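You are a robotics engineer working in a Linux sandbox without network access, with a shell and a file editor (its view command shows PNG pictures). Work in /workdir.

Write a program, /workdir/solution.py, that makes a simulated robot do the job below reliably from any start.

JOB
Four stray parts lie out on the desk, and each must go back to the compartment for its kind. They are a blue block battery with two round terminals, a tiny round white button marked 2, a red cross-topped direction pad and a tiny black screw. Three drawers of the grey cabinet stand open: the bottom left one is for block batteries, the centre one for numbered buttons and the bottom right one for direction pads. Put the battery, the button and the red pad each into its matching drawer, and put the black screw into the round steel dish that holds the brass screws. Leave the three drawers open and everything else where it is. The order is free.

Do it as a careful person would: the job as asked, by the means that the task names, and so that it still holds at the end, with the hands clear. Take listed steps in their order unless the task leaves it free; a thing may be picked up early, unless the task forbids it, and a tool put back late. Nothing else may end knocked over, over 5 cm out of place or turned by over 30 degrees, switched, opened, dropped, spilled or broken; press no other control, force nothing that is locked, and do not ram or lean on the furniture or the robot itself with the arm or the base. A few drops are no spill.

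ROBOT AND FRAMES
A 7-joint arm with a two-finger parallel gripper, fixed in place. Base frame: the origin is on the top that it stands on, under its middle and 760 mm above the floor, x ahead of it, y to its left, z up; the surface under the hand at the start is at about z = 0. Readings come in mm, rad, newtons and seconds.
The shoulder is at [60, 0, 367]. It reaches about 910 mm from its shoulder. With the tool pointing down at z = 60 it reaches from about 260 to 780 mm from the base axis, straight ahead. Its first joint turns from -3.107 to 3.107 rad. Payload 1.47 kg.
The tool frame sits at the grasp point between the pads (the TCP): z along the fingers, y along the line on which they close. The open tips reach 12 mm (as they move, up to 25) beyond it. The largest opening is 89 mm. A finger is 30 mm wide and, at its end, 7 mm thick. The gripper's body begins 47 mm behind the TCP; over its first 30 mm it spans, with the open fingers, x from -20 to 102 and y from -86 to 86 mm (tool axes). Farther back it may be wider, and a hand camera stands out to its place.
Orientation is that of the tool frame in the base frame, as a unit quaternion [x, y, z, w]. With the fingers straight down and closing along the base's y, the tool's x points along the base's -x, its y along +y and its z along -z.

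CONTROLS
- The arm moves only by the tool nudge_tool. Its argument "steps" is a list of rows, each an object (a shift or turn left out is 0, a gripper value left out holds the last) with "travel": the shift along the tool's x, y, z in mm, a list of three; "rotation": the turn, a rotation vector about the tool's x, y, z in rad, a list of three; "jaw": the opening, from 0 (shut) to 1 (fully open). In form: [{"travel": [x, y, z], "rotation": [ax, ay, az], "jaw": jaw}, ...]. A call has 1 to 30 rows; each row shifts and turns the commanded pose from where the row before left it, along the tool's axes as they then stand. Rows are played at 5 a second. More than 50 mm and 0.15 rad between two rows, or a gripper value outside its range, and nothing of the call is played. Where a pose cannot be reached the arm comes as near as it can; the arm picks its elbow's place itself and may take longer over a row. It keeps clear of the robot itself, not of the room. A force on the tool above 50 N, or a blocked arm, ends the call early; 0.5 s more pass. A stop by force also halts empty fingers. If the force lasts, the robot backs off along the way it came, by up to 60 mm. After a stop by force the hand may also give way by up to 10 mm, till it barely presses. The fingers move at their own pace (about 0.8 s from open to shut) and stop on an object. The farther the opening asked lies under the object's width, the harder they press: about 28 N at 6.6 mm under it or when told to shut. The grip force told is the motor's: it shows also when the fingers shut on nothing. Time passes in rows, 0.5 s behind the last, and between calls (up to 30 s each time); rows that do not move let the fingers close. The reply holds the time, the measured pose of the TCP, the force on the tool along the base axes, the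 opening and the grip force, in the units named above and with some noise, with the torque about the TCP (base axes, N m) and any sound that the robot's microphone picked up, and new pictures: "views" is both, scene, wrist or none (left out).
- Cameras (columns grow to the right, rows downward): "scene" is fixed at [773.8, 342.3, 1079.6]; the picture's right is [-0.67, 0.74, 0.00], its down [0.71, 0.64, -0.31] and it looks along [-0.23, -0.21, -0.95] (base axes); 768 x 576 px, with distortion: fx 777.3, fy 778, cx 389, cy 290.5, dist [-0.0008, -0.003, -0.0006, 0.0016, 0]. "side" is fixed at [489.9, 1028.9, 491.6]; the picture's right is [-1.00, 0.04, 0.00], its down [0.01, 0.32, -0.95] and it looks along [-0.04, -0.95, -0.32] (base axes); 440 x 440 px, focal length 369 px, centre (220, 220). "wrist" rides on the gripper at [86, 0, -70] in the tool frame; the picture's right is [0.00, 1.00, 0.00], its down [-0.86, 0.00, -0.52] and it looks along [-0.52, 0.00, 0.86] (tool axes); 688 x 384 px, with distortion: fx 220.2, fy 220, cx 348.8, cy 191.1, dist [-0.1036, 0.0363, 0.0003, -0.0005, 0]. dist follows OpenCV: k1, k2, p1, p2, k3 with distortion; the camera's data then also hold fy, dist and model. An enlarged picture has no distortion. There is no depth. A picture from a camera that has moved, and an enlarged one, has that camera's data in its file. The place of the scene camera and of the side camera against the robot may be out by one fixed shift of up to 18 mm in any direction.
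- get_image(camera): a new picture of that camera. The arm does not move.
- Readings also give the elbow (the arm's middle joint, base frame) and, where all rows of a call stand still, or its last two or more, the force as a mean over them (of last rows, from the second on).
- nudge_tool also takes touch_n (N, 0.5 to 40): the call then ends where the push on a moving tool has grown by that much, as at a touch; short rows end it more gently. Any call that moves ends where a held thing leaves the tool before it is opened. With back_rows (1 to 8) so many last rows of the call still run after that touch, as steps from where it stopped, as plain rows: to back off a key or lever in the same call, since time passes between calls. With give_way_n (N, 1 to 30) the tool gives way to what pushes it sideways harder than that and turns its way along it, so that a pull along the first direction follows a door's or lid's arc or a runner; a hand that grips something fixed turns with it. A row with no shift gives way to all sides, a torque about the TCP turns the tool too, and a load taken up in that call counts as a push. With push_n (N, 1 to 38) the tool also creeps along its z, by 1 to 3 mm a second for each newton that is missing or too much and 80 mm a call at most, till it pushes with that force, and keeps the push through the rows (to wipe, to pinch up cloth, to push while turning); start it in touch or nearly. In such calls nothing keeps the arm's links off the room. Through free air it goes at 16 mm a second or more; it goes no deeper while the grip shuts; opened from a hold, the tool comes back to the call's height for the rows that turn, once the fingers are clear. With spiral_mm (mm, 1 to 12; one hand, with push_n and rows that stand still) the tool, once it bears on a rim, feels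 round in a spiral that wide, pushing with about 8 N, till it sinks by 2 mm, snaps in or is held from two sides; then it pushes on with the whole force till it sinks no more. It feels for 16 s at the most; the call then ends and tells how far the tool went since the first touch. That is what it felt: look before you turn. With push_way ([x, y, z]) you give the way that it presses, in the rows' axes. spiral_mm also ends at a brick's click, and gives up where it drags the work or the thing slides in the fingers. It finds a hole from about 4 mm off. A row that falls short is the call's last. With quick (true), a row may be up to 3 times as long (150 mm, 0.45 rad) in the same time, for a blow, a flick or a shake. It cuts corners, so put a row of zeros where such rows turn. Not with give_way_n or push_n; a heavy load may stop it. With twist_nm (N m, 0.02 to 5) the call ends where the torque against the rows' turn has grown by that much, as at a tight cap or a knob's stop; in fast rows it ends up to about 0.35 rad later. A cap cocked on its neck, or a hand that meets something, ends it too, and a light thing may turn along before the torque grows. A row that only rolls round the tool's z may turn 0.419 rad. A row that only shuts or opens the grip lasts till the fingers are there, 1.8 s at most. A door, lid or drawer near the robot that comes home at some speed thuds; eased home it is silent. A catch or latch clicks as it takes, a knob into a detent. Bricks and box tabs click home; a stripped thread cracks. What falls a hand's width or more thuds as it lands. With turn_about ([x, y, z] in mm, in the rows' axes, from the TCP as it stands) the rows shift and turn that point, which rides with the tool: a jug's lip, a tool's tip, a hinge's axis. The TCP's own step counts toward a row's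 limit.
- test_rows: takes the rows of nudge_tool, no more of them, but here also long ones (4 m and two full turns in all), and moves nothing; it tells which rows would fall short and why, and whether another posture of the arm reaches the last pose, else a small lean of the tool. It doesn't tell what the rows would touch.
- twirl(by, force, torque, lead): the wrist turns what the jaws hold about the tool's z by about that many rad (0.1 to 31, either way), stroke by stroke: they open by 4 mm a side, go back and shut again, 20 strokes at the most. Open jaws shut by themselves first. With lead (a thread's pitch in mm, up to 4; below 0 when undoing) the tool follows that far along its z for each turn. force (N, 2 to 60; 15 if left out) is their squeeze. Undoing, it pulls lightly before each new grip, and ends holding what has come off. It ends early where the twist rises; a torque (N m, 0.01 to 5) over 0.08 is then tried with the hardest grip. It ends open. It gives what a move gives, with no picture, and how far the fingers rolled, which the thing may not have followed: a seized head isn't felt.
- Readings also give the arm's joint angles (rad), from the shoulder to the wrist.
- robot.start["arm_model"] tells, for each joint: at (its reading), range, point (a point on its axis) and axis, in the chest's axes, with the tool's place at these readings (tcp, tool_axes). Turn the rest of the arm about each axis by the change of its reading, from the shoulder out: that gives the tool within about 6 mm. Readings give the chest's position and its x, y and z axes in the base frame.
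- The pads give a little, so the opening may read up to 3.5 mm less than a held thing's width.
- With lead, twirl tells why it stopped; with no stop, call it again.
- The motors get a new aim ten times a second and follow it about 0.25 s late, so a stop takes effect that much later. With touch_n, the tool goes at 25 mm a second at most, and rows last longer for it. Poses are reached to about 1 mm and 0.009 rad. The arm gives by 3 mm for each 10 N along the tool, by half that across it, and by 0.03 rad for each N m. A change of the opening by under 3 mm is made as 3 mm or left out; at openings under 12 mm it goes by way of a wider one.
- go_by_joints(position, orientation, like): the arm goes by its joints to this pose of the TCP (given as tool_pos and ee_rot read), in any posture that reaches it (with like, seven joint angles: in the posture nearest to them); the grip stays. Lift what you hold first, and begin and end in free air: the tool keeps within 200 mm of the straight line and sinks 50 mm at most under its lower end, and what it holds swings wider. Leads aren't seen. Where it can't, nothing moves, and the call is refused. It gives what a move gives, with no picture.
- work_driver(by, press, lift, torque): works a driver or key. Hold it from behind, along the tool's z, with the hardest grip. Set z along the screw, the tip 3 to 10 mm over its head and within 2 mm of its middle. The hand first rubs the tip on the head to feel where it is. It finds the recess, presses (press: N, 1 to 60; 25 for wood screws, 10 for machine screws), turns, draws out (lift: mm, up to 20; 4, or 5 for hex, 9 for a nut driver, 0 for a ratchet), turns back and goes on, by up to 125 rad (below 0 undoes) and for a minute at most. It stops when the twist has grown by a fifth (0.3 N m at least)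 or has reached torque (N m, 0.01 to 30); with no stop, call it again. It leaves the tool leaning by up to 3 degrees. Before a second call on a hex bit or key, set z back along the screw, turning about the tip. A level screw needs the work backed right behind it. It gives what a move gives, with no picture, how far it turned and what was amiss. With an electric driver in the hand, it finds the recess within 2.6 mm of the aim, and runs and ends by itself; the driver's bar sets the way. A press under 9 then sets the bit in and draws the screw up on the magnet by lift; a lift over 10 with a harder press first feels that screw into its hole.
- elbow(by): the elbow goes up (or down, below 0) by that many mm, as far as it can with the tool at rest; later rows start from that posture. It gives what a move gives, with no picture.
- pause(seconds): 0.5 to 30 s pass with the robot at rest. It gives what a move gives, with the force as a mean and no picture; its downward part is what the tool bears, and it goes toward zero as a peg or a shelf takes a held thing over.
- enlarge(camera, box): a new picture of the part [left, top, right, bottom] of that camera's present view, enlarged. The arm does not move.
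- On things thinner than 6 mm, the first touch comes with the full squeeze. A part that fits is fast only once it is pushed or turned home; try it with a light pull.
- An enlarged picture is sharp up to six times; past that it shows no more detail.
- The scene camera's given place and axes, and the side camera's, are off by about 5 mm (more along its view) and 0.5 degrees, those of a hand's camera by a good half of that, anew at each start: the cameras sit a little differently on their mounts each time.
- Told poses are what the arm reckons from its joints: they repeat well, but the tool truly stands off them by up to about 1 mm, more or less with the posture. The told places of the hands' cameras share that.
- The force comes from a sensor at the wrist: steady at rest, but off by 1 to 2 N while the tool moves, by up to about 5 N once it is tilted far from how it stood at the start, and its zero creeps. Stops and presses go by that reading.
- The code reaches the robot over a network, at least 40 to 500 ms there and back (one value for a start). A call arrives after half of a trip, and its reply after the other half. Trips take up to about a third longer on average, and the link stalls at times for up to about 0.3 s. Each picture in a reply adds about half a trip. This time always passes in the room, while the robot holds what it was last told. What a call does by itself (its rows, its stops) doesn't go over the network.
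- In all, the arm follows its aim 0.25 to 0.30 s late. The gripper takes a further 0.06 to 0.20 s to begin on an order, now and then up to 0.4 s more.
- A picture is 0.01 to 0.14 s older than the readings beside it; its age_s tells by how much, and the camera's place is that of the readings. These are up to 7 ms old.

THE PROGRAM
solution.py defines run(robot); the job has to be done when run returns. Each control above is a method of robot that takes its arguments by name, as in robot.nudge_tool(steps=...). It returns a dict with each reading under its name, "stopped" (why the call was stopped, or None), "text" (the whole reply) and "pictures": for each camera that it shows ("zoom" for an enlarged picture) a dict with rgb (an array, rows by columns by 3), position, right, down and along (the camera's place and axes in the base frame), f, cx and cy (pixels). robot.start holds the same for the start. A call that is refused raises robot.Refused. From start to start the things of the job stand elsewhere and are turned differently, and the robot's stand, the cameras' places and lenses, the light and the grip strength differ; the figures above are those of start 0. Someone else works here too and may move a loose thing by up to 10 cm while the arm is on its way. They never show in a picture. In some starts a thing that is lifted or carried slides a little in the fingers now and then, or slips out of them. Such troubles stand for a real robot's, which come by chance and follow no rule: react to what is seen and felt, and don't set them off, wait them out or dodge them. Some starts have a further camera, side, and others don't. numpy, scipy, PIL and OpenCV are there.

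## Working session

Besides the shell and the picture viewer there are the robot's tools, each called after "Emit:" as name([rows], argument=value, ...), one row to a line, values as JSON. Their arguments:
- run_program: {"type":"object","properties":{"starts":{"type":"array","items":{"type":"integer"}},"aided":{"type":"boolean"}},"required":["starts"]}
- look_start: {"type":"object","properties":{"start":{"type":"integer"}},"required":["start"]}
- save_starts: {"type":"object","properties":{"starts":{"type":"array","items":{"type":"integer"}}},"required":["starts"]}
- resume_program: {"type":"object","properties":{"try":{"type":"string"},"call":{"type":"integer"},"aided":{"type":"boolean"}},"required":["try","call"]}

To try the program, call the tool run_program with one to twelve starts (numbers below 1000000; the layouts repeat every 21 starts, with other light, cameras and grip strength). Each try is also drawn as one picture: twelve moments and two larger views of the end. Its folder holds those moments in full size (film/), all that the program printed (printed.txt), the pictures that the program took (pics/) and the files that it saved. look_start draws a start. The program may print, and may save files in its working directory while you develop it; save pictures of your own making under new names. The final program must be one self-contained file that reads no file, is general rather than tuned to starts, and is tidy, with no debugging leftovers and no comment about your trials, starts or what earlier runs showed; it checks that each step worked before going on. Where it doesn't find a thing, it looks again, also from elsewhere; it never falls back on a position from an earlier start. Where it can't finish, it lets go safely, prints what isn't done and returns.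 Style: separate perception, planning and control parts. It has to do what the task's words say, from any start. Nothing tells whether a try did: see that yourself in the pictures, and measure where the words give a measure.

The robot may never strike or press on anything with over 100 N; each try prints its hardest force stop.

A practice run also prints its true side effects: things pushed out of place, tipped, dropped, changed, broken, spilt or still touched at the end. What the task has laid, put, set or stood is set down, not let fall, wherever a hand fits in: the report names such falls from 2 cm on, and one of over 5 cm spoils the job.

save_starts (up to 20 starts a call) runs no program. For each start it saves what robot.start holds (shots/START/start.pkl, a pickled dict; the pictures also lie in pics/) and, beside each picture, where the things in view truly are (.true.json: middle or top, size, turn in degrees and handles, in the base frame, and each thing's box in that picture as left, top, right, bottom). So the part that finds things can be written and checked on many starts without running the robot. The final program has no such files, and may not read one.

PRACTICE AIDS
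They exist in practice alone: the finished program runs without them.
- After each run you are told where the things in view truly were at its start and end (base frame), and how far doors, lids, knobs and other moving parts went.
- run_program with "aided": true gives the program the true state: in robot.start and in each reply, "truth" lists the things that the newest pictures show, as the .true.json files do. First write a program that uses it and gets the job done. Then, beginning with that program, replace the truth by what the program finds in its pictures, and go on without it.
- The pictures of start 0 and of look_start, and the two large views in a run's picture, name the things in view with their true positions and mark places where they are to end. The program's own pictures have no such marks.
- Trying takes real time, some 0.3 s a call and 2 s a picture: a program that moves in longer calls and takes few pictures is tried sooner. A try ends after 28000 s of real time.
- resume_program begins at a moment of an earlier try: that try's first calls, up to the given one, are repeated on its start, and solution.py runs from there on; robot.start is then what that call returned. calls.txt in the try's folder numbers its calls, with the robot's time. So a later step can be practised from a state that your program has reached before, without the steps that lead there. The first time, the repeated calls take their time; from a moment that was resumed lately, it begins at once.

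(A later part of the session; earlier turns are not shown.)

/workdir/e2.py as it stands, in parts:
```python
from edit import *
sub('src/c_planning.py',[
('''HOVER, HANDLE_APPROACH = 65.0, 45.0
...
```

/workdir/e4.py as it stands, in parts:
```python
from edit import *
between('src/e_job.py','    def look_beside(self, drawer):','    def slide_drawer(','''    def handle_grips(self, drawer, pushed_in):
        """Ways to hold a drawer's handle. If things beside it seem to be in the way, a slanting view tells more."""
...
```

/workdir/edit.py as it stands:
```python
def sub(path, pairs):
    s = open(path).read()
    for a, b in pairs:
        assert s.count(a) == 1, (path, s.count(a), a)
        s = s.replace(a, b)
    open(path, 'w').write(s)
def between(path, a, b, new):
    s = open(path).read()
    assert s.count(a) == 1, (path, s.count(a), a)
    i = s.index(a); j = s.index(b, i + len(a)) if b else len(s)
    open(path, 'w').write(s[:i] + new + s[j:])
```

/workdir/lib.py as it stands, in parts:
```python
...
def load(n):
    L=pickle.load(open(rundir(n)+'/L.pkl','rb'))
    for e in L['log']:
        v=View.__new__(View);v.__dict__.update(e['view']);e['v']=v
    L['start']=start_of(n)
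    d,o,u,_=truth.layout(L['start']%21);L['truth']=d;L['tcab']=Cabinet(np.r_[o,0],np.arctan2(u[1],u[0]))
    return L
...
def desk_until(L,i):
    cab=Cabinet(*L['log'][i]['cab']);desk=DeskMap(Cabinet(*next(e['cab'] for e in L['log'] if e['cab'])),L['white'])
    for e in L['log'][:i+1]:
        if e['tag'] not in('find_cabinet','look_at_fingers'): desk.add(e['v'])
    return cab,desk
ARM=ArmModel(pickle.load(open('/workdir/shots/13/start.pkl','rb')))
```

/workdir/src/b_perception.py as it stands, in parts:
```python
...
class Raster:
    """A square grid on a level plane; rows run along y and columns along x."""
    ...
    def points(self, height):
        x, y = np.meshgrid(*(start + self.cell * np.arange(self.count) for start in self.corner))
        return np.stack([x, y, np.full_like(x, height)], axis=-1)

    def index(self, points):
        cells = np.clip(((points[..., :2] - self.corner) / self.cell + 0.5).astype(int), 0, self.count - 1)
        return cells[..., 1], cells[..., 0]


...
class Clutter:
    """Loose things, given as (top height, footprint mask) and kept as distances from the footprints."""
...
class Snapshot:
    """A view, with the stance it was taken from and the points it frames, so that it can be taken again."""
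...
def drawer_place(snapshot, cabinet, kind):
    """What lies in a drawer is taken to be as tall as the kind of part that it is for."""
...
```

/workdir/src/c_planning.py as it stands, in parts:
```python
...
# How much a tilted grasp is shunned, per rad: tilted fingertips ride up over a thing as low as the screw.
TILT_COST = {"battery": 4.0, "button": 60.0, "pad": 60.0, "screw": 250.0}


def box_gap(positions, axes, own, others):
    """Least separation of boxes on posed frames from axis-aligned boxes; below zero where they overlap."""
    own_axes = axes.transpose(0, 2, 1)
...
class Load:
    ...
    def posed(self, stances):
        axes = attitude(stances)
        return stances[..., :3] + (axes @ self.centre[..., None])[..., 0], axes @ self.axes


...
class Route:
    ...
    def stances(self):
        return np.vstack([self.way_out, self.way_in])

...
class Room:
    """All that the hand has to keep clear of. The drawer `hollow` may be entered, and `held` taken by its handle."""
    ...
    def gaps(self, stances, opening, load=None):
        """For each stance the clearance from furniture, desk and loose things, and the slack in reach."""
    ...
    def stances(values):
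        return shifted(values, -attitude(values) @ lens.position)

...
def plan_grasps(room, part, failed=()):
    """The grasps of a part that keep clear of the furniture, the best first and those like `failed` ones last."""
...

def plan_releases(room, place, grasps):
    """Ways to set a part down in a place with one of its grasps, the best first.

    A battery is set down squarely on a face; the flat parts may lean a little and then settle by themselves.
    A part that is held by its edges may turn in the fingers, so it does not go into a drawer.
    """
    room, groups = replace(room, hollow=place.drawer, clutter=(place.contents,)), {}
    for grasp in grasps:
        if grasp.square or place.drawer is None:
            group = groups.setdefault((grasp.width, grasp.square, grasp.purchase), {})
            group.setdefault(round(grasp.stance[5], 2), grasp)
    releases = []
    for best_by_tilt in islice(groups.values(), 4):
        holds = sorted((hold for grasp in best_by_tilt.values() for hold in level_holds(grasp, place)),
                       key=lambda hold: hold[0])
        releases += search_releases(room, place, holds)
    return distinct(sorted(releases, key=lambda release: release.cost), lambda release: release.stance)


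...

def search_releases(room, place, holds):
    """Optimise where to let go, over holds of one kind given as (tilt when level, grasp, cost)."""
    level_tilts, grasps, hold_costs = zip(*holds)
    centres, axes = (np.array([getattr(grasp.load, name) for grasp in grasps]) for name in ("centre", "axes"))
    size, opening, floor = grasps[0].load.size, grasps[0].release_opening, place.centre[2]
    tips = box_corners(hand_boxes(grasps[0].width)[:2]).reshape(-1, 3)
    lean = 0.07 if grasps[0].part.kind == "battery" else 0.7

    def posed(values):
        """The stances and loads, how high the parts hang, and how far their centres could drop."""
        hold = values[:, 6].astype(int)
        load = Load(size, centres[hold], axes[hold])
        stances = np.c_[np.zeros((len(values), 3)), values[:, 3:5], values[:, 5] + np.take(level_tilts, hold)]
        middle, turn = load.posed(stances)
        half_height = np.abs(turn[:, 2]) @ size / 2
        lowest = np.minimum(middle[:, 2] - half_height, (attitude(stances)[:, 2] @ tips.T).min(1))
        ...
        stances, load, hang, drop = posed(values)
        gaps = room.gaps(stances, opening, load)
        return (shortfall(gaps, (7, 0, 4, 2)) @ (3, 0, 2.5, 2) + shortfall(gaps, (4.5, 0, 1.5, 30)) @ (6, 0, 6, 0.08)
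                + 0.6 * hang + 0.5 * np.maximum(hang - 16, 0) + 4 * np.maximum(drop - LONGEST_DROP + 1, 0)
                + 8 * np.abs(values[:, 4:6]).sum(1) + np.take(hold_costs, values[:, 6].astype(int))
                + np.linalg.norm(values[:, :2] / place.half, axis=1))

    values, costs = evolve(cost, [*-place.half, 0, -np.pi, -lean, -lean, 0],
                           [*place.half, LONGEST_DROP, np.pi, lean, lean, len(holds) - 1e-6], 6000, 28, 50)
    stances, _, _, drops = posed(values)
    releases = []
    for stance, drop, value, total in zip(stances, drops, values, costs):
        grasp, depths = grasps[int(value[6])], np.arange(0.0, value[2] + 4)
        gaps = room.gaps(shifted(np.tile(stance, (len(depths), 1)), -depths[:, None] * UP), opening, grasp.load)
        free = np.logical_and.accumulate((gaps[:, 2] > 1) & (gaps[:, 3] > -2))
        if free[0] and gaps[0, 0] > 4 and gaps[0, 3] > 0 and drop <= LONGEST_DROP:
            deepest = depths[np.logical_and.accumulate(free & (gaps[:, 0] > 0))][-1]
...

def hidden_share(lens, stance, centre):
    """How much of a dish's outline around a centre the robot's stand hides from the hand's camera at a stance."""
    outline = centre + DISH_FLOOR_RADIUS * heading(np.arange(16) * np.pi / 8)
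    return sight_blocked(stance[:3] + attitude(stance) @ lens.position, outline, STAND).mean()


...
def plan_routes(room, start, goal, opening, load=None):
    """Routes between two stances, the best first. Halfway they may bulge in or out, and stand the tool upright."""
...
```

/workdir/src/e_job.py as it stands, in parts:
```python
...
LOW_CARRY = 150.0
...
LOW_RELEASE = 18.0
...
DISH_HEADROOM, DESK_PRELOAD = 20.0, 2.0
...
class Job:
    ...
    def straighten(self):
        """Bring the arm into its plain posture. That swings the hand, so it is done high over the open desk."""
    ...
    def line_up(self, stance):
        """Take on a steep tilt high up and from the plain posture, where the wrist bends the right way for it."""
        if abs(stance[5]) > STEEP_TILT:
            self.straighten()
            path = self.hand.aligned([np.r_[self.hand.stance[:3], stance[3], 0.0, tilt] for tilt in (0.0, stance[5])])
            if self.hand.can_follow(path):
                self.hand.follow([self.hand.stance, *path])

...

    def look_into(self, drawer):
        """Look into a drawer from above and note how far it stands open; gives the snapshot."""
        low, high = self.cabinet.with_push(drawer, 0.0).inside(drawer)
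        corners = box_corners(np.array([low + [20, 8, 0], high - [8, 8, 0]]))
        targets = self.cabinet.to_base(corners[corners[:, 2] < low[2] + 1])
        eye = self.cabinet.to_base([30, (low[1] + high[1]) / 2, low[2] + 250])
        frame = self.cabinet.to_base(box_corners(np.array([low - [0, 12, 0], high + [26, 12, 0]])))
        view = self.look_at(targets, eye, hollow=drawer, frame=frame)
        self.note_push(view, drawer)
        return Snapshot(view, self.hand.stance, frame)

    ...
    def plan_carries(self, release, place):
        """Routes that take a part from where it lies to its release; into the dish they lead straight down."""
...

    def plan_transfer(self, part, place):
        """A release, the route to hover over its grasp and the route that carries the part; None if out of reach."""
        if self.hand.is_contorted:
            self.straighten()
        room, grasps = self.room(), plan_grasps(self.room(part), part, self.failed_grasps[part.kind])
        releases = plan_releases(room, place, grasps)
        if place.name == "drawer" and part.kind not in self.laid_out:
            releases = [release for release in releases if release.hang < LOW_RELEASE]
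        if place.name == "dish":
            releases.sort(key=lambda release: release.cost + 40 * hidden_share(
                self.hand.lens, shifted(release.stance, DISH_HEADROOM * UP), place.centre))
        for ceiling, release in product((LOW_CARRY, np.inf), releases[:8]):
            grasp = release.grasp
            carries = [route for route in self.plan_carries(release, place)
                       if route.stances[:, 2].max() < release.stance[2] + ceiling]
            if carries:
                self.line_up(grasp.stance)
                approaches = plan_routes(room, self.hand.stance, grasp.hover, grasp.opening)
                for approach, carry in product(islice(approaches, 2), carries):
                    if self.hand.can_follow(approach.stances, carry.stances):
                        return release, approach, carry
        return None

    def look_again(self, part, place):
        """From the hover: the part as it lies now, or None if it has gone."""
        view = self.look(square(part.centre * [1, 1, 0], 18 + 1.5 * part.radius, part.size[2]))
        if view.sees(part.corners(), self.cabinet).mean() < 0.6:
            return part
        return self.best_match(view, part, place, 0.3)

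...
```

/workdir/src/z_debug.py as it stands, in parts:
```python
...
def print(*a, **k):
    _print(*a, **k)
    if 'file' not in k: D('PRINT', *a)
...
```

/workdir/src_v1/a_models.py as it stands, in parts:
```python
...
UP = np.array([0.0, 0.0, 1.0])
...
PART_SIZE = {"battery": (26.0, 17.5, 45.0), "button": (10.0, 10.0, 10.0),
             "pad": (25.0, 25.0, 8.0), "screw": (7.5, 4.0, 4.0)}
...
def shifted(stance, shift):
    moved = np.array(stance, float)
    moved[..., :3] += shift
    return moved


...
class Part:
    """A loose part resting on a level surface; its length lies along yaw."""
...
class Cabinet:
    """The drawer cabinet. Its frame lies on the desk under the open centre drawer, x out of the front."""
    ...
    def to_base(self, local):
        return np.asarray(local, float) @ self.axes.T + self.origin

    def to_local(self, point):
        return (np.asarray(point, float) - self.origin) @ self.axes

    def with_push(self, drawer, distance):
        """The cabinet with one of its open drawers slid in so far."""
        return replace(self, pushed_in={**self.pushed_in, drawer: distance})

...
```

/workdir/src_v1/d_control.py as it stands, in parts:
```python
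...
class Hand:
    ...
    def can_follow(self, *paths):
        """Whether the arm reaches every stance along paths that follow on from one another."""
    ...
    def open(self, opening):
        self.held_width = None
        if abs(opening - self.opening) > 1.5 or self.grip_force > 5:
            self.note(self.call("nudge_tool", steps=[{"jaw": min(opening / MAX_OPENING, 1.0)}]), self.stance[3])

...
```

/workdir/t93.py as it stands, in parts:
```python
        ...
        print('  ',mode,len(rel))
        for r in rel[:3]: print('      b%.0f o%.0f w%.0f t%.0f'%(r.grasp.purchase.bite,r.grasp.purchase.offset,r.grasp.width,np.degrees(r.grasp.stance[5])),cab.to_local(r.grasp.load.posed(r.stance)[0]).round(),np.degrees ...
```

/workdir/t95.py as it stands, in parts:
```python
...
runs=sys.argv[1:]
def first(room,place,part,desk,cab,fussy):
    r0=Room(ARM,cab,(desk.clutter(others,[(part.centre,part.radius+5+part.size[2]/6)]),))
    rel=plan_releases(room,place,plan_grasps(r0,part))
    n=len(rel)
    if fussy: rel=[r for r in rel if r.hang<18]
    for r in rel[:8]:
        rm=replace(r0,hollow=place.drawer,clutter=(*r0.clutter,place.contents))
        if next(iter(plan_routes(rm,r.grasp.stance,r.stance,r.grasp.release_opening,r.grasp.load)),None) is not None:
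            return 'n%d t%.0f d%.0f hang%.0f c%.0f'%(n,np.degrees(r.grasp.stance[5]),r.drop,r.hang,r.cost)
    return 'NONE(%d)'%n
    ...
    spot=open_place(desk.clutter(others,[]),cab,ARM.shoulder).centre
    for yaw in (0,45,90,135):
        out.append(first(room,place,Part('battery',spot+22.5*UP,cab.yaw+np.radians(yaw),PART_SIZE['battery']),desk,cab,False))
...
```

```bash
cd /workdir; grep -n "^def hand_boxes" -A26 src/a_models.py | cut -d- -f2-; grep -n "def boxes" -A32 src/a_models.py | cut -d- -f2-; cat > t96.py <<'E'
from lib import *
import lib,re
src=open('src/c_planning.py').read()
fn=src[src.index('def search_releases'):src.index('def hidden_share')]
def variant(*pairs):
    s=fn
    for a,b in pairs:
        assert a in s,a
        s=s.replace(a,b)
    exec(s,lib.__dict__)
run='34.74'
L=load(run)
i=[i for i,e in enumerate(L['log']) if e['tag']=='look_into'][0]
cab=Cabinet(*L['log'][i+1]['cab']); _,desk=desk_until(L,i+1)
print(cab.origin,L['tcab'].origin,ARM.upper_arm,ARM.forearm,ARM.wrist_back,ARM.wrist_aside)
place=drawer_place(Snapshot(L['log'][i]['v'],L['log'][i]['stance'],None),cab,'battery')
empty=Clutter(Raster(cab.origin,600,6.0),[(2.0,np.zeros(Raster(cab.origin,600,6.0).points(0.0).shape[:2],bool))])
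part=Part('battery',cab.to_base([330,160,22.5]),cab.yaw+0.1,PART_SIZE['battery'])
def show(name,room,grasps):
    t=time.time();rel=plan_releases(room,place,grasps);print(name,len(rel),'%.0fs'%(time.time()-t))
    for r in rel[:4]: print('      b%.0f o%.0f w%.0f t%.0f'%(r.grasp.purchase.bite,r.grasp.purchase.offset,r.grasp.width,np.degrees(r.grasp.stance[5])),cab.to_local(r.grasp.load.posed(r.stance)[0]).round(),np.degrees(r.stance[3:]-[cab.yaw,0,0]).round(),'d%.0f h%.0f hang%.0f c%.0f'%(r.drop,r.height,r.hang,r.cost),replace(room,hollow=place.drawer,clutter=(place.contents,)).gaps(r.stance[None],r.grasp.release_opening,r.grasp.load)[0].round(1))
room=Room(ARM,cab,(empty,));grasps=plan_grasps(room,part)
show('base',room,grasps)
variant(('6000, 28, 50','12000, 40, 120'));show('more search',room,grasps)
variant(('lean = 0.07','lean = 0.2'));show('lean .2',room,grasps)
variant(('lean = 0.07','lean = 0.4'));show('lean .4',room,grasps)
variant();show('centre drawer in',Room(ARM,cab.with_push((0,1),108.0),(empty,)),grasps)
E
python3 t96.py
```

```text
124:def hand_boxes(opening):
    """The hand in the tool frame: fingertips, fingers, linkage, body, camera and wrist."""
    half, tip = opening / 2, fingertip(opening)
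    finger = [(15.5, half, half + 7.5, 11, 0), (16, half, half + 15, 43, 8), (16, half - 2, half + 23, 50, 43),
              (16, half - 4, half + 31, 72, 50), (7.5, half + 20, half + 42, 80, 57),
              (7.5, 40, min(half + 52, 86), 95, 63)]
    boxes = [box((-x, x), (side * y0, side * y1), (tip - back, tip - front))
             for x, y0, y1, back, front in finger for side in (-1, 1)]
    boxes += [box((-26, 29), (-52, 52), (-75, -45)), box((-31, 34), (-52, 52), (-110, -75)),
              box((-39, 39), (-50, 50), (-150, -110)), box((-58, -30), (-22, 22), (-123, -82)),
              box((73, 111), (-16, 16), (-104, -67)), box((34, 75), (-6, 6), (-131, -94)),
              box((-42, 42), (-42, 42), (-295, -150))]
    return np.array(boxes)


@dataclass
class Lens:
    """Place and axes (right, down, along) of the hand's camera in the tool frame."""
    position: np.ndarray
    axes: np.ndarray


@dataclass
class Part:
    """A loose part resting on a level surface; its length lies along yaw."""
    kind: str
    centre: np.ndarray
230:    def boxes(self, hollow=None, held=None):
        """Solid boxes in the cabinet's frame; the drawer `hollow` is given by its walls, `held` lacks its handle."""
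        boxes = [box((-215, CABINET_FRONT), (-CABINET_HALF, CABINET_HALF), (0, CABINET_TOP))]
        for drawer in product((-1, 0, 1), (0, 1, 2)):
            y, z, front = drawer[0] * DRAWER_PITCH, drawer[1] * ROW_PITCH, self.front(drawer)
            width, height = (y - DRAWER_HALF, y + DRAWER_HALF), (z + DRAWER_BOTTOM, z + DRAWER_RIM)
            if drawer != held:
                boxes.append(box((front, front + HANDLE_DEPTH), (y - HANDLE_HALF, y + HANDLE_HALF),
                                 (z + HANDLE_HEIGHT - 5, z + HANDLE_HEIGHT + 4)))
            if drawer == hollow:
                boxes.append(box((front - DRAWER_WALL, front), width, height))
                boxes += [box((CABINET_FRONT, front), (edge, edge - side * DRAWER_WALL), height)
                          for side, edge in zip((-1, 1), width)]
            elif drawer in DRAWER_OF.values():
                boxes.append(box((CABINET_FRONT, front), width, height))
        return np.array(boxes)

    @staticmethod
    def keep_out():
        """Room left to the wall with what stands along it, and to the shelf over the cabinet."""
        return np.array([box((-900, -90), (-2000, 2000), (0, 1500)), box((-900, 15), (-2000, 2000), (560, 1500))])


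class ArmModel:
    """The arm's reach, from the joint axes that the robot reports."""

    def __init__(self, start):
        model = start["arm_model"]
        chest, chest_axes = np.array(start["chest position"]), np.array(start["chest axes"])
        _, self.shoulder, _, elbow, _, wrist, _ = np.array(model["point"]) @ chest_axes + chest
        self.upper_arm, self.forearm = np.linalg.norm(elbow - self.shoulder), np.linalg.norm(wrist - elbow)
        to_wrist = np.array(model["tool_axes"]) @ np.subtract(model["point"][5], model["tcp"])
        self.wrist_back, self.wrist_aside = -to_wrist[2], np.hypot(*to_wrist[:2])
[ 152.95 -746.64    0.  ] [ 151. -747.    0.] 297.70550893850253 351.1910376587336 246.86362 75.95817982679938
base 2 6s
      b11 o0 w18 t65 [ 53. -99.  61.] [-176.    4.   69.] d41 h25 hang20 c51 [ 4.3 37.4  7.8  2. ]
      b11 o0 w18 t65 [  53. -105.   62.] [-170.   -4.   65.] d41 h27 hang23 c54 [ 4.5 39.1  3.1  1.7]
more search 2 19s
      b11 o0 w18 t70 [ 53. -97.  62.] [-174.    2.   74.] d41 h26 hang22 c52 [ 4.3 38.   9.9  2. ]
      b11 o0 w18 t65 [  53. -105.   62.] [-170.   -3.   65.] d41 h27 hang23 c54 [ 4.5 38.8  3.1  1.2]
lean .2 3 6s
      b11 o0 w18 t60 [ 51. -98.  61.] [-175.    2.   70.] d40 h24 hang19 c47 [ 4.9 36.2  9.6  2. ]
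      b11 o0 w18 t50 [  50. -105.   62.] [-170.   -4.   60.] d41 h25 hang20 c53 [ 4.5 37.3  2.4  1.7]
      b11 o0 w26 t-50 [ 55. -95.  66.] [  7.   6. -61.] d45 h29 hang25 c54 [ 4.  37.1 11.3  1.5]
lean .4 6 6s
      b11 o0 w18 t-50 [ 48. -99.  61.] [  4.  -3. -67.] d40 h23 hang18 c39 [ 4.6 19.7  8.9  2.8]
      b11 o0 w18 t35 [ 31. -93.  66.] [-97. -22.  18.] d45 h27 hang21 c44 [ 6.3 38.9  8.6  2.1]
      b11 o0 w18 t50 [  47. -102.   66.] [-176.    5.   71.] d45 h27 hang21 c46 [ 6.6 39.2  4.8  2.3]
      b11 o0 w26 t-40 [ 53. -99.  66.] [  5.   1. -61.] d45 h29 hang24 c46 [ 4.5 36.7  5.5  2. ]
centre drawer in 25 7s
      b19 o0 w18 t-45 [  -2. -117.   42.] [ 45.   3. -44.] d21 h7 hang-0 c11 [ 7.  18.5  4.4  2. ]
      b19 o0 w18 t-30 [ 35. -98.  47.] [ 86.   3. -31.] d26 h11 hang3 c12 [ 7.1 23.4  4.  11.8]
      b19 o0 w18 t-45 [   2. -106.   45.] [ 40.   4. -41.] d24 h9 hang2 c13 [ 7.  21.2  4.1  3.2]
      b19 o0 w18 t-45 [   1. -119.   46.] [ 41.  -3. -43.] d25 h10 hang3 c13 [ 7.  22.2  4.4  2. ]
```

```bash
cd /workdir; python3 - <<'E'
from edit import *
sub('src/c_planning.py',[
('''def plan_releases(room, place, grasps):
    """Ways to set a part down in a place with one of its grasps, the best first.

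    A battery is set down squarely on a face; the flat parts may lean a little and then settle by themselves.
''','''def plan_releases(room, place, grasps, lean):
    """Ways to set a part down in a place with one of its grasps, leaning by up to `lean`, the best first.

'''),
('search_releases(room, place, holds)\n    return','search_releases(room, place, holds, lean)\n    return'),
('def search_releases(room, place, holds):','def search_releases(room, place, holds, lean):'),
('''    lean = 0.07 if grasps[0].part.kind == "battery" else 0.7
''',''),
('''TILT_COST = {"battery": 4.0, "button": 60.0, "pad": 60.0, "screw": 250.0}
''','''TILT_COST = {"battery": 4.0, "button": 60.0, "pad": 60.0, "screw": 250.0}
# How far a part may lean as it is let go, in rad. The flat ones settle by themselves; a battery is set down
# squarely on a face, unless the arm cannot reach so.
LEANS = {"battery": (0.07, 0.4), "button": (0.7,), "pad": (0.7,), "screw": (0.7,)}
''')])
between('src/e_job.py','    def plan_transfer(self, part, place):','    def look_again','''    def release_choices(self, part, place):
        """Lists of ways to set a part down, the most careful first; the others only once it has been laid out."""
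        room, grasps = self.room(), plan_grasps(self.room(part), part, self.failed_grasps[part.kind])
        choosy = place.name == "drawer" and part.kind not in self.laid_out
        for lean in LEANS[part.kind][:1 if choosy else None]:
            releases = plan_releases(room, place, grasps, lean)
            if place.name == "dish":
                releases.sort(key=lambda release: release.cost + 40 * hidden_share(
                    self.hand.lens, shifted(release.stance, DISH_HEADROOM * UP), place.centre))
            yield [release for release in releases if release.hang < LOW_RELEASE or not choosy][:8]

    def plan_transfer(self, part, place):
        """A release, the route to hover over its grasp and the route that carries the part; None if out of reach."""
        if self.hand.is_contorted:
            self.straighten()
        for releases in self.release_choices(part, place):
            for ceiling, release in product((LOW_CARRY, np.inf), releases):
                grasp = release.grasp
                carries = [route for route in self.plan_carries(release, place)
                           if route.stances[:, 2].max() < release.stance[2] + ceiling]
                if carries:
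                    self.line_up(grasp.stance)
                    approaches = plan_routes(self.room(), self.hand.stance, grasp.hover, grasp.opening)
                    for approach, carry in product(islice(approaches, 2), carries):
                        if self.hand.can_follow(approach.stances, carry.stances):
                            return release, approach, carry
        return None

''')
E
sed -i 's/rel=plan_releases(room,place,plan_grasps(r0,part))/rel=plan_releases(room,place,plan_grasps(r0,part),lean)/; s/def first(room,place,part,desk,cab,fussy):/def first(room,place,part,desk,cab,fussy,lean=0.07):/; s/    return .NONE(%d).%n/    return "NONE(%d)"%n+("" if fussy or lean>0.1 else " lean:"+first(room,place,part,desk,cab,fussy,0.4))/; s/for yaw in (0,45,90,135)/for yaw in (0,22,45,67,90,112,135,157)/' t95.py
export OMP_NUM_THREADS=1 OPENBLAS_NUM_THREADS=1
(python3 t95.py 34.74 > o0.txt 2>&1 & python3 t95.py 38.90 > o1.txt 2>&1; wait); cat o0.txt o1.txt; sed -n '/^def plan_routes/,$p' src/c_planning.py; ./build.sh
```

```text
34.74 L11 direct NONE(2) | spot [350. 160.] r448 n1 t65 d41 hang23 c55 | n1 t60 d42 hang21 c55 | NONE(0) lean:n6 t-50 d45 hang21 c39 | NONE(0) lean:n3 t-45 d44 hang21 c45 | NONE(1) lean:n3 t-45 d45 hang21 c39 | n1 t60 d41 hang21 c57 | n1 t60 d38 hang19 c57 | n1 t65 d41 hang23 c54
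38.90 L6 direct NONE(3) | spot [250.  80.] r542 n3 t-50 d34 hang15 c40 | n3 t25 d45 hang26 c48 | n3 t25 d45 hang23 c46 | n2 t60 d42 hang22 c46 | n2 t25 d45 hang24 c41 | n3 t25 d45 hang23 c49 | n3 t-50 d34 hang15 c40 | n2 t-50 d34 hang15 c41
def plan_routes(room, start, goal, opening, load=None):
    """Routes between two stances, the best first. Halfway they may bulge in or out, and stand the tool upright."""
    margins = EMPTY_MARGINS if load is None else LOADED_MARGINS
    goal = np.r_[goal[:3], start[3] + wrap(goal[3] - start[3]), goal[4:]]
    (outs, out_costs), (ins, in_costs) = (escapes(room, end, opening, load, margins) for end in (start, goal))
    other_way = np.array([0, 0, 0, -2 * np.pi * np.sign(goal[3] - start[3]), 0, 0])
    levellings = 1 + (min(abs(start[5]), abs(goal[5])) > 0.3)
    options = np.indices((len(outs), len(ins), 2, 3, levellings)).reshape(5, -1).T
    first, last = outs[options[:, 0], -1], ins[options[:, 1], -1] + options[:, 2:3] * other_way
    middle = (first + last) / 2
    radii = [np.linalg.norm(stances[:, :2] - room.arm.shoulder[:2], axis=1) for stances in (first, last, middle)]
    bulge = np.choose(options[:, 3], [0.0, (radii[0] + radii[1]) / 2 - radii[2] + 30, -90.0])
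    middle[:, :2] += bulge[:, None] * unit(middle[:, :2] - room.arm.shoulder[:2])
    middle[:, 5] *= 1 - options[:, 4]
    costs = (out_costs[options[:, 0]] + in_costs[options[:, 1]] + 20 * (options[:, 3] > 0)
             + leg_costs(first, middle, load) + leg_costs(middle, last, load))
    order = np.argsort(costs)
    order = order[room.arm.slack(middle[order]) > 0] if len(order) else order
    for batch in np.split(order, [10, 60, *range(200, 5000, 200)])[:-1]:
        for starts, ends in ((first, middle), (middle, last)):
            if len(batch):
                batch = batch[crossable(room, starts[batch], ends[batch], opening, load, margins)]
        for index in batch:
            leaving, entering, spin, *detour = options[index]
            way_out = np.vstack([outs[leaving], middle[index]]) if any(detour) else outs[leaving]
            yield Route(without_repeats(way_out), without_repeats(ins[entering, ::-1] + spin * other_way))


def without_repeats(stances):
    return stances[np.r_[True, np.diff(stances, axis=0).any(1)]]


def crossable(room, starts, ends, opening, load, margins):
    """Which legs keep the margins, and never take a load over a drawer that is not its own."""
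    fit = (room.least_gaps(starts, ends, opening, load, 10) >= margins).all(1)
    if load is not None:
        x, y, _ = np.moveaxis(room.cabinet.to_local(load.posed(np.linspace(starts, ends, 12).reshape(-1, 6))[0]), -1, 0)
        for drawer in set(DRAWER_OF.values()) - {room.hollow}:
            over = (x < room.cabinet.front(drawer) + 12) & (np.abs(y - drawer[0] * DRAWER_PITCH) < DRAWER_HALF)
            fit &= ~over.reshape(12, -1).any(0)
    return fit

2240 solution.py
```

Emit:
run_program(starts=[89,98,116,105,111,110])

```text
start 89: the program ran to its end; ended at 574 s after 237 calls; force stops 0; side effects: none; picture: runs/039_start89/film.png
truly, at the start (base frame, mm): block battery middle [686.0, 334.0, 24.0], turned 120.0 degrees; bottom left spares cabinet drawer inside top [864.0, 198.0, 12.0], turned -135.0 degrees; face button middle [608.0, 233.0, 5.0], turned 153.0 degrees; middle middle spares cabinet drawer inside top [782.0, 116.0, 89.0], turned -135.0 degrees; red direction pad middle [596.0, 134.0, 4.0], turned -30.0 degrees; bottom right spares cabinet drawer inside top [700.0, 34.0, 12.0], turned -135.0 degrees; screw dish middle [279.0, 255.0, 12.0], turned -19.0 degrees; blue spare shell middle [684.0, -132.0, 620.0], turned -135.0 degrees
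truly, at the end (base frame, mm): block battery middle [827.0, 225.0, 36.0], turned -34.0 degrees; bottom left spares cabinet drawer inside top [864.0, 198.0, 12.0], turned -135.0 degrees; face button middle [750.0, 146.0, 94.0], turned -108.0 degrees; middle middle spares cabinet drawer inside top [782.0, 116.0, 89.0], turned -135.0 degrees; red direction pad middle [700.0, 21.0, 16.0], turned 171.0 degrees; bottom right spares cabinet drawer inside top [700.0, 34.0, 12.0], turned -135.0 degrees; small screw middle [286.0, 251.0, 16.0], turned -179.0 degrees; screw dish middle [279.0, 255.0, 12.0], turned -19.0 degrees; brass screw middle [272.0, 245.0, 16.0], turned -85.0 degrees; brass screw middle [286.0, 267.0, 16.0], turned 68.0 degrees; brass screw middle [289.0, 238.0, 16.0], turned 165.0 degrees; brass screw middle [269.0, 270.0, 16.0], turned -35.0 degrees; repair card middle [431.0, 460.0, 0.0], turned -135.0 degrees; white cell pack middle [511.0, 57.0, 5.0], turned -132.0 degrees; blue cell pack middle [544.0, 31.0, 5.0], turned -140.0 degrees; blue pry tool middle [362.0, -121.0, 4.0], turned -128.0 degrees
truly, parts that move: isopropyl alcohol spray trigger turns from 0 (shut) to 20 (open) degrees: -0 at the start, -0 to -0 on the way, -0 at the end; charge key slides from 0 (shut) to 2 (open) mm: -0 at the start, -0 to -0 on the way, -0 at the end; top right spares cabinet drawer slides from 0 (shut) to 125 (open) mm: 0 at the start, 0 to 0 on the way, 0 at the end; bottom right spares cabinet drawer slides from 0 (shut) to 125 (open) mm: 120 at the start, 120 to 120 on the way, 120 at the end; store key slides from 0 (shut) to 2 (open) mm: -0 at the start, -0 to -0 on the way, -0 at the end; middle middle spares cabinet drawer slides from 0 (shut)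 to 125 (open) mm: 120 at the start, 120 to 120 on the way, 120 at the end; bottom left spares cabinet drawer slides from 0 (shut) to 125 (open) mm: 120 at the start, 120 to 120.6 on the way, 120.6 at the end; top left spares cabinet drawer slides from 0 (shut) to 125 (open) mm: 0 at the start, 0 to 0 on the way, 0 at the end
battery: it cannot be carried straight from where it lies
battery: put away
button: put away
pad: put away
screw: the part slipped out of the fingers
screw: put away
all four parts are put away
cpu 119

start 98: the program ran to its end; ended at 428 s after 167 calls; force stops 0; side effects: none; picture: runs/039_start98/film.png
truly, at the start (base frame, mm): block battery middle [667.0, 113.0, 24.0], turned 13.0 degrees; bottom left spares cabinet drawer inside top [829.0, 162.0, 12.0], turned -135.0 degrees; face button middle [381.0, 165.0, 5.0], turned 26.0 degrees; middle middle spares cabinet drawer inside top [747.0, 80.0, 89.0], turned -135.0 degrees; red direction pad middle [494.0, 127.0, 4.0], turned -18.0 degrees; bottom right spares cabinet drawer inside top [665.0, -2.0, 12.0], turned -135.0 degrees; screw dish middle [177.0, 139.0, 12.0], turned -108.0 degrees; blue spare shell middle [648.0, -167.0, 620.0], turned -135.0 degrees; black spare shell middle [783.0, -33.0, 620.0], turned -135.0 degrees
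truly, at the end (base frame, mm): block battery middle [832.0, 185.0, 36.0], turned 48.0 degrees; bottom left spares cabinet drawer inside top [829.0, 162.0, 12.0], turned -135.0 degrees; face button middle [732.0, 99.0, 94.0], turned 123.0 degrees; middle middle spares cabinet drawer inside top [747.0, 80.0, 89.0], turned -135.0 degrees; red direction pad middle [665.0, -11.0, 16.0], turned 120.0 degrees; bottom right spares cabinet drawer inside top [665.0, -2.0, 12.0], turned -135.0 degrees; small screw middle [184.0, 138.0, 16.0], turned -106.0 degrees; screw dish middle [177.0, 139.0, 12.0], turned -108.0 degrees; brass screw middle [192.0, 149.0, 16.0], turned -124.0 degrees; brass screw middle [189.0, 133.0, 16.0], turned -54.0 degrees; brass screw middle [161.0, 129.0, 16.0], turned 76.0 degrees; white cell pack middle [476.0, 22.0, 5.0], turned -132.0 degrees; blue pry tool middle [326.0, -156.0, 4.0], turned -128.0 degrees; repair card middle [396.0, 424.0, 0.0], turned -135.0 degrees; blue cell pack middle [508.0, -5.0, 5.0], turned -140.0 degrees; silver-faced rumble motor middle [233.0, -207.0, 12.0], turned -139.0 degrees
truly, parts that move: top right spares cabinet drawer slides from 0 (shut) to 125 (open) mm: 0 at the start, 0 to 0 on the way, 0 at the end; isopropyl alcohol spray trigger turns from 0 (shut) to 20 (open) degrees: -0 at the start, -0 to -0 on the way, -0 at the end; bottom right spares cabinet drawer slides from 0 (shut) to 125 (open) mm: 120 at the start, 120 to 120 on the way, 120 at the end; charge key slides from 0 (shut) to 2 (open) mm: -0 at the start, -0 to -0 on the way, -0 at the end; middle middle spares cabinet drawer slides from 0 (shut) to 125 (open) mm: 120 at the start, 120 to 120 on the way, 120 at the end; bottom left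 spares cabinet drawer slides from 0 (shut) to 125 (open) mm: 120 at the start, 120 to 120.1 on the way, 120 at the end; top left spares cabinet drawer slides from 0 (shut) to 125 (open) mm: 0 at the start, 0 to 0 on the way, 0 at the end; top middle spares cabinet drawer slides from 0 (shut) to 125 (open) mm: 0 at the start, 0 to 0 on the way, 0 at the end
battery: put away
button: put away
pad: put away
screw: put away
all four parts are put away
cpu 67

start 116: the program ran to its end; ended at 513 s after 203 calls; force stops 0; side effects: none; picture: runs/039_start116/film.png
truly, at the start (base frame, mm): block battery middle [203.0, -422.0, 24.0], turned -170.0 degrees; bottom left spares cabinet drawer inside top [233.0, -829.0, 12.0], turned 135.0 degrees; face button middle [217.0, -460.0, 5.0], turned 29.0 degrees; middle middle spares cabinet drawer inside top [151.0, -747.0, 89.0], turned 135.0 degrees; red direction pad middle [139.0, -419.0, 4.0], turned 76.0 degrees; bottom right spares cabinet drawer inside top [69.0, -665.0, 12.0], turned 135.0 degrees; screw dish middle [185.0, -104.0, 12.0], turned -46.0 degrees; white cell pack middle [93.0, -476.0, 5.0], turned 138.0 degrees; blue cell pack middle [66.0, -508.0, 5.0], turned 130.0 degrees; isopropyl alcohol spray trigger middle [-224.0, -517.0, 180.0], turned to -0.0 degrees (shut 0.0, open 20.0); blue pry tool middle [-85.0, -326.0, 4.0], turned 142.0 degrees; black cell pack middle [39.0, -541.0, 5.0], turned 141.0 degrees; blue spare shell middle [-97.0, -648.0, 620.0], turned 135.0 degrees
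truly, at the end (base frame, mm): block battery middle [229.0, -813.0, 25.0], turned 79.0 degrees; bottom left spares cabinet drawer inside top [233.0, -829.0, 12.0], turned 135.0 degrees; face button middle [157.0, -731.0, 94.0], turned 150.0 degrees; middle middle spares cabinet drawer inside top [151.0, -747.0, 89.0], turned 135.0 degrees; red direction pad middle [74.0, -660.0, 16.0], turned -95.0 degrees; bottom right spares cabinet drawer inside top [69.0, -665.0, 12.0], turned 135.0 degrees; small screw middle [178.0, -99.0, 16.0], turned -121.0 degrees; screw dish middle [185.0, -104.0, 12.0], turned -46.0 degrees; brass screw middle [196.0, -96.0, 16.0], turned 8.0 degrees; brass screw middle [186.0, -123.0, 16.0], turned 138.0 degrees; brass screw middle [175.0, -109.0, 16.0], turned -112.0 degrees; brass screw middle [183.0, -86.0, 16.0], turned -62.0 degrees; pouch battery middle [-143.0, -207.0, 13.0], turned 163.0 degrees; silver-faced rumble motor middle [-136.0, -233.0, 12.0], turned 131.0 degrees; blue pry tool middle [-85.0, -326.0, 4.0], turned 142.0 degrees; grey-faced rumble motor middle [-156.0, -181.0, 12.0], turned 139.0 degrees
truly, parts that move: isopropyl alcohol spray trigger turns from 0 (shut) to 20 (open) degrees: -0 at the start, -0 to -0 on the way, -0 at the end; charge key slides from 0 (shut) to 2 (open) mm: -0 at the start, -0 to -0 on the way, -0 at the end; bottom right spares cabinet drawer slides from 0 (shut) to 125 (open) mm: 120 at the start, 120 to 120 on the way, 120 at the end; middle middle spares cabinet drawer slides from 0 (shut) to 125 (open) mm: 120 at the start, 120 to 120 on the way, 120 at the end; bottom left spares cabinet drawer slides from 0 (shut) to 125 (open) mm: 120 at the start, 120 to 120.2 on the way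, 120.2 at the end; left trigger turns from 0 (shut) to 18 (open) degrees: -0 at the start, -0 to -0 on the way, -0 at the end; top middle spares cabinet drawer slides from 0 (shut) to 125 (open) mm: 0 at the start, 0 to 0 on the way, 0 at the end; top left spares cabinet drawer slides from 0 (shut) to 125 (open) mm: 0 at the start, 0 to 0 on the way, 0 at the end
battery: it cannot be carried straight from where it lies
battery: put away
button: put away
pad: put away
screw: put away
all four parts are put away
cpu 111

start 105: the program ran to its end; ended at 483 s after 192 calls; force stops 0; side effects: none; picture: runs/039_start105/film.png
truly, at the start (base frame, mm): block battery middle [570.0, 398.0, 24.0], turned 11.0 degrees; bottom left spares cabinet drawer inside top [864.0, 198.0, 12.0], turned -135.0 degrees; face button middle [454.0, 144.0, 5.0], turned 61.0 degrees; middle middle spares cabinet drawer inside top [782.0, 116.0, 89.0], turned -135.0 degrees; red direction pad middle [591.0, 93.0, 4.0], turned -26.0 degrees; bottom right spares cabinet drawer inside top [700.0, 34.0, 12.0], turned -135.0 degrees; screw dish middle [245.0, 188.0, 12.0], turned 125.0 degrees; white cell pack middle [511.0, 57.0, 5.0], turned -132.0 degrees; blue cell pack middle [544.0, 31.0, 5.0], turned -140.0 degrees; black cell pack middle [576.0, 4.0, 5.0], turned -129.0 degrees; blue pry tool middle [362.0, -121.0, 4.0], turned -128.0 degrees
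truly, at the end (base frame, mm): block battery middle [822.0, 226.0, 36.0], turned -40.0 degrees; bottom left spares cabinet drawer inside top [863.0, 199.0, 12.0], turned -135.0 degrees; middle middle spares cabinet drawer inside top [782.0, 116.0, 89.0], turned -135.0 degrees; red direction pad middle [688.0, 44.0, 16.0], turned -178.0 degrees; bottom right spares cabinet drawer inside top [700.0, 34.0, 12.0], turned -135.0 degrees; small screw middle [244.0, 185.0, 16.0], turned -74.0 degrees; screw dish middle [245.0, 188.0, 12.0], turned 125.0 degrees; brass screw middle [255.0, 192.0, 16.0], turned 59.0 degrees; brass screw middle [232.0, 182.0, 16.0], turned 179.0 degrees; brass screw middle [246.0, 207.0, 16.0], turned -51.0 degrees; white cell pack middle [511.0, 57.0, 5.0], turned -132.0 degrees; repair card middle [431.0, 460.0, 0.0], turned -135.0 degrees; blue pry tool middle [362.0, -121.0, 4.0], turned -128.0 degrees; blue cell pack middle [544.0, 31.0, 5.0], turned -140.0 degrees; silver-faced rumble motor middle [268.0, -171.0, 12.0], turned -139.0 degrees; pouch battery middle [242.0, -178.0, 13.0], turned -107.0 degrees
truly, parts that move: isopropyl alcohol spray trigger turns from 0 (shut) to 20 (open) degrees: -0 at the start, -0 to -0 on the way, -0 at the end; charge key slides from 0 (shut) to 2 (open) mm: -0 at the start, -0 to -0 on the way, -0 at the end; top right spares cabinet drawer slides from 0 (shut) to 125 (open) mm: 0 at the start, 0 to 0 on the way, 0 at the end; store key slides from 0 (shut) to 2 (open) mm: -0 at the start, -0 to -0 on the way, -0 at the end; bottom right spares cabinet drawer slides from 0 (shut) to 125 (open) mm: 120 at the start, 120 to 120 on the way, 120 at the end; middle middle spares cabinet drawer slides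 from 0 (shut) to 125 (open) mm: 120 at the start, 120 to 120 on the way, 120 at the end; bottom left spares cabinet drawer slides from 0 (shut) to 125 (open) mm: 120 at the start, 120 to 122.4 on the way, 122.4 at the end; top left spares cabinet drawer slides from 0 (shut) to 125 (open) mm: 0 at the start, 0 to 0 on the way, 0 at the end
battery: it cannot be carried straight from where it lies
battery: put away
button: put away
pad: put away
screw: put away
all four parts are put away
cpu 97

start 111: the program ran to its end; ended at 428 s after 188 calls; force stops 0; side effects: none; picture: runs/039_start111/film.png
truly, at the start (base frame, mm): block battery middle [568.0, 275.0, 24.0], turned -129.0 degrees; face button middle [462.0, 267.0, 5.0], turned -27.0 degrees; red direction pad middle [525.0, 135.0, 4.0], turned -140.0 degrees; screw dish middle [421.0, 166.0, 12.0], turned 147.0 degrees
truly, at the end (base frame, mm): block battery middle [816.0, 213.0, 20.0], turned 133.0 degrees; red direction pad middle [695.0, 21.0, 16.0], turned 66.0 degrees; small screw middle [418.0, 163.0, 16.0], turned -142.0 degrees; screw dish middle [421.0, 166.0, 12.0], turned 147.0 degrees; brass screw middle [429.0, 173.0, 16.0], turned 81.0 degrees; brass screw middle [412.0, 156.0, 16.0], turned -159.0 degrees; brass screw middle [416.0, 184.0, 16.0], turned -29.0 degrees; white cell pack middle [511.0, 57.0, 5.0], turned -132.0 degrees; blue cell pack middle [544.0, 31.0, 5.0], turned -140.0 degrees; black cell pack middle [576.0, 4.0, 5.0], turned -129.0 degrees; blue pry tool middle [362.0, -121.0, 4.0], turned -128.0 degrees; repair card middle [431.0, 460.0, 0.0], turned -135.0 degrees; bottom right spares cabinet drawer middle [699.0, 35.0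, 30.0], slid to 120.0 (shut 0.0, open 125.0); charge key middle [552.0, -150.0, 27.0], slid to -0.0 (shut 0.0, open 2.0); middle middle spares cabinet drawer middle [781.0, 117.0, 107.0], slid to 120.6 (shut 0.0, open 125.0); store key middle [571.0, -169.0, 27.0], slid to -0.0 (shut 0.0, open 2.0)
truly, parts that move: bottom right spares cabinet drawer slides from 0 (shut) to 125 (open) mm: 120 at the start, 120 to 120 on the way, 120 at the end; charge key slides from 0 (shut) to 2 (open) mm: -0 at the start, -0 to -0 on the way, -0 at the end; middle middle spares cabinet drawer slides from 0 (shut) to 125 (open) mm: 120 at the start, 120 to 120.6 on the way, 120.6 at the end; top right spares cabinet drawer slides from 0 (shut) to 125 (open) mm: 0 at the start, 0 to 0 on the way, 0 at the end; isopropyl alcohol spray trigger turns from 0 (shut) to 20 (open) degrees: -0 at the start, -0 to -0 on the way, -0 at the end; store key slides from 0 (shut) to 2 (open) mm: -0 at the start, -0 to -0 on the way, -0 at the end; bottom left spares cabinet drawer slides from 0 (shut) to 125 (open) mm: 120 at the start, 120 to 122.6 on the way, 122.6 at the end; top left spares cabinet drawer slides from 0 (shut) to 125 (open) mm: 0 at the start, 0 to 0 on the way, 0 at the end
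battery: it cannot be carried straight from where it lies
battery: put away
button: put away
pad: put away
screw: put away
all four parts are put away
cpu 96

start 110: the program ran to its end; ended at 514 s after 232 calls; force stops 0; side effects: none; picture: runs/039_start110/film.png
truly, at the start (base frame, mm): block battery middle [686.0, 334.0, 24.0], turned 120.0 degrees; bottom left spares cabinet drawer inside top [864.0, 198.0, 12.0], turned -135.0 degrees; face button middle [608.0, 233.0, 5.0], turned 153.0 degrees; middle middle spares cabinet drawer inside top [782.0, 116.0, 89.0], turned -135.0 degrees; red direction pad middle [596.0, 134.0, 4.0], turned -30.0 degrees; bottom right spares cabinet drawer inside top [700.0, 34.0, 12.0], turned -135.0 degrees; screw dish middle [279.0, 255.0, 12.0], turned -19.0 degrees; isopropyl alcohol spray trigger middle [553.0, -260.0, 180.0], turned to -0.0 degrees (shut 0.0, open 20.0); soda crystals tub middle [536.0, -281.0, 664.0], turned -135.0 degrees; left trigger middle [322.0, -231.0, 40.0], turned to -0.0 degrees (shut 0.0, open 18.0); blue pry tool middle [362.0, -121.0, 4.0], turned -128.0 degrees; silver-faced rumble motor middle [268.0, -171.0, 12.0], turned -139.0 degrees; opened game controller middle [261.0, -221.0, 32.0], turned -152.0 degrees; red battery lead middle [230.0, -213.0, 34.0]; controller rear shell middle [404.0, -209.0, 12.0], turned -93.0 degrees; pouch battery middle [242.0, -178.0, 13.0], turned -107.0 degrees
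truly, at the end (base frame, mm): block battery middle [825.0, 233.0, 36.0], turned 32.0 degrees; bottom left spares cabinet drawer inside top [864.0, 198.0, 12.0], turned -135.0 degrees; face button middle [750.0, 150.0, 94.0], turned -102.0 degrees; middle middle spares cabinet drawer inside top [782.0, 116.0, 89.0], turned -135.0 degrees; red direction pad middle [680.0, 57.0, 20.0], turned 101.0 degrees; bottom right spares cabinet drawer inside top [700.0, 34.0, 12.0], turned -135.0 degrees; small screw middle [278.0, 253.0, 16.0], turned -18.0 degrees; screw dish middle [279.0, 255.0, 12.0], turned -19.0 degrees; brass screw middle [272.0, 245.0, 16.0], turned -85.0 degrees; brass screw middle [285.0, 266.0, 16.0], turned 35.0 degrees; brass screw middle [269.0, 270.0, 16.0], turned -35.0 degrees; repair card middle [431.0, 460.0, 0.0], turned -135.0 degrees; white cell pack middle [511.0, 57.0, 5.0], turned -132.0 degrees; blue cell pack middle [544.0, 31.0, 5.0], turned -140.0 degrees; blue pry tool middle [362.0, -121.0, 4.0], turned -128.0 degrees; black cell pack middle [576.0, 4.0, 5.0], turned -129.0 degrees
truly, parts that move: isopropyl alcohol spray trigger turns from 0 (shut) to 20 (open) degrees: -0 at the start, -0 to -0 on the way, -0 at the end; left trigger turns from 0 (shut) to 18 (open) degrees: -0 at the start, -0 to -0 on the way, -0 at the end; charge key slides from 0 (shut) to 2 (open) mm: -0 at the start, -0 to -0 on the way, -0 at the end; top right spares cabinet drawer slides from 0 (shut) to 125 (open) mm: 0 at the start, 0 to 0 on the way, 0 at the end; bottom right spares cabinet drawer slides from 0 (shut) to 125 (open) mm: 120 at the start, 120 to 120 on the way, 120 at the end; store key slides from 0 (shut) to 2 (open) mm: -0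 at the start, -0 to -0 on the way, -0 at the end; middle middle spares cabinet drawer slides from 0 (shut) to 125 (open) mm: 120 at the start, 120 to 120 on the way, 120 at the end; bottom left spares cabinet drawer slides from 0 (shut) to 125 (open) mm: 120 at the start, 120 to 120.2 on the way, 120.2 at the end
battery: it cannot be carried straight from where it lies
battery: the part slipped out of the fingers
battery: the part slipped out of the fingers
battery: the part slipped out of the fingers
battery: put away
button: put away
pad: put away
screw: put away
all four parts are put away
cpu 124
```

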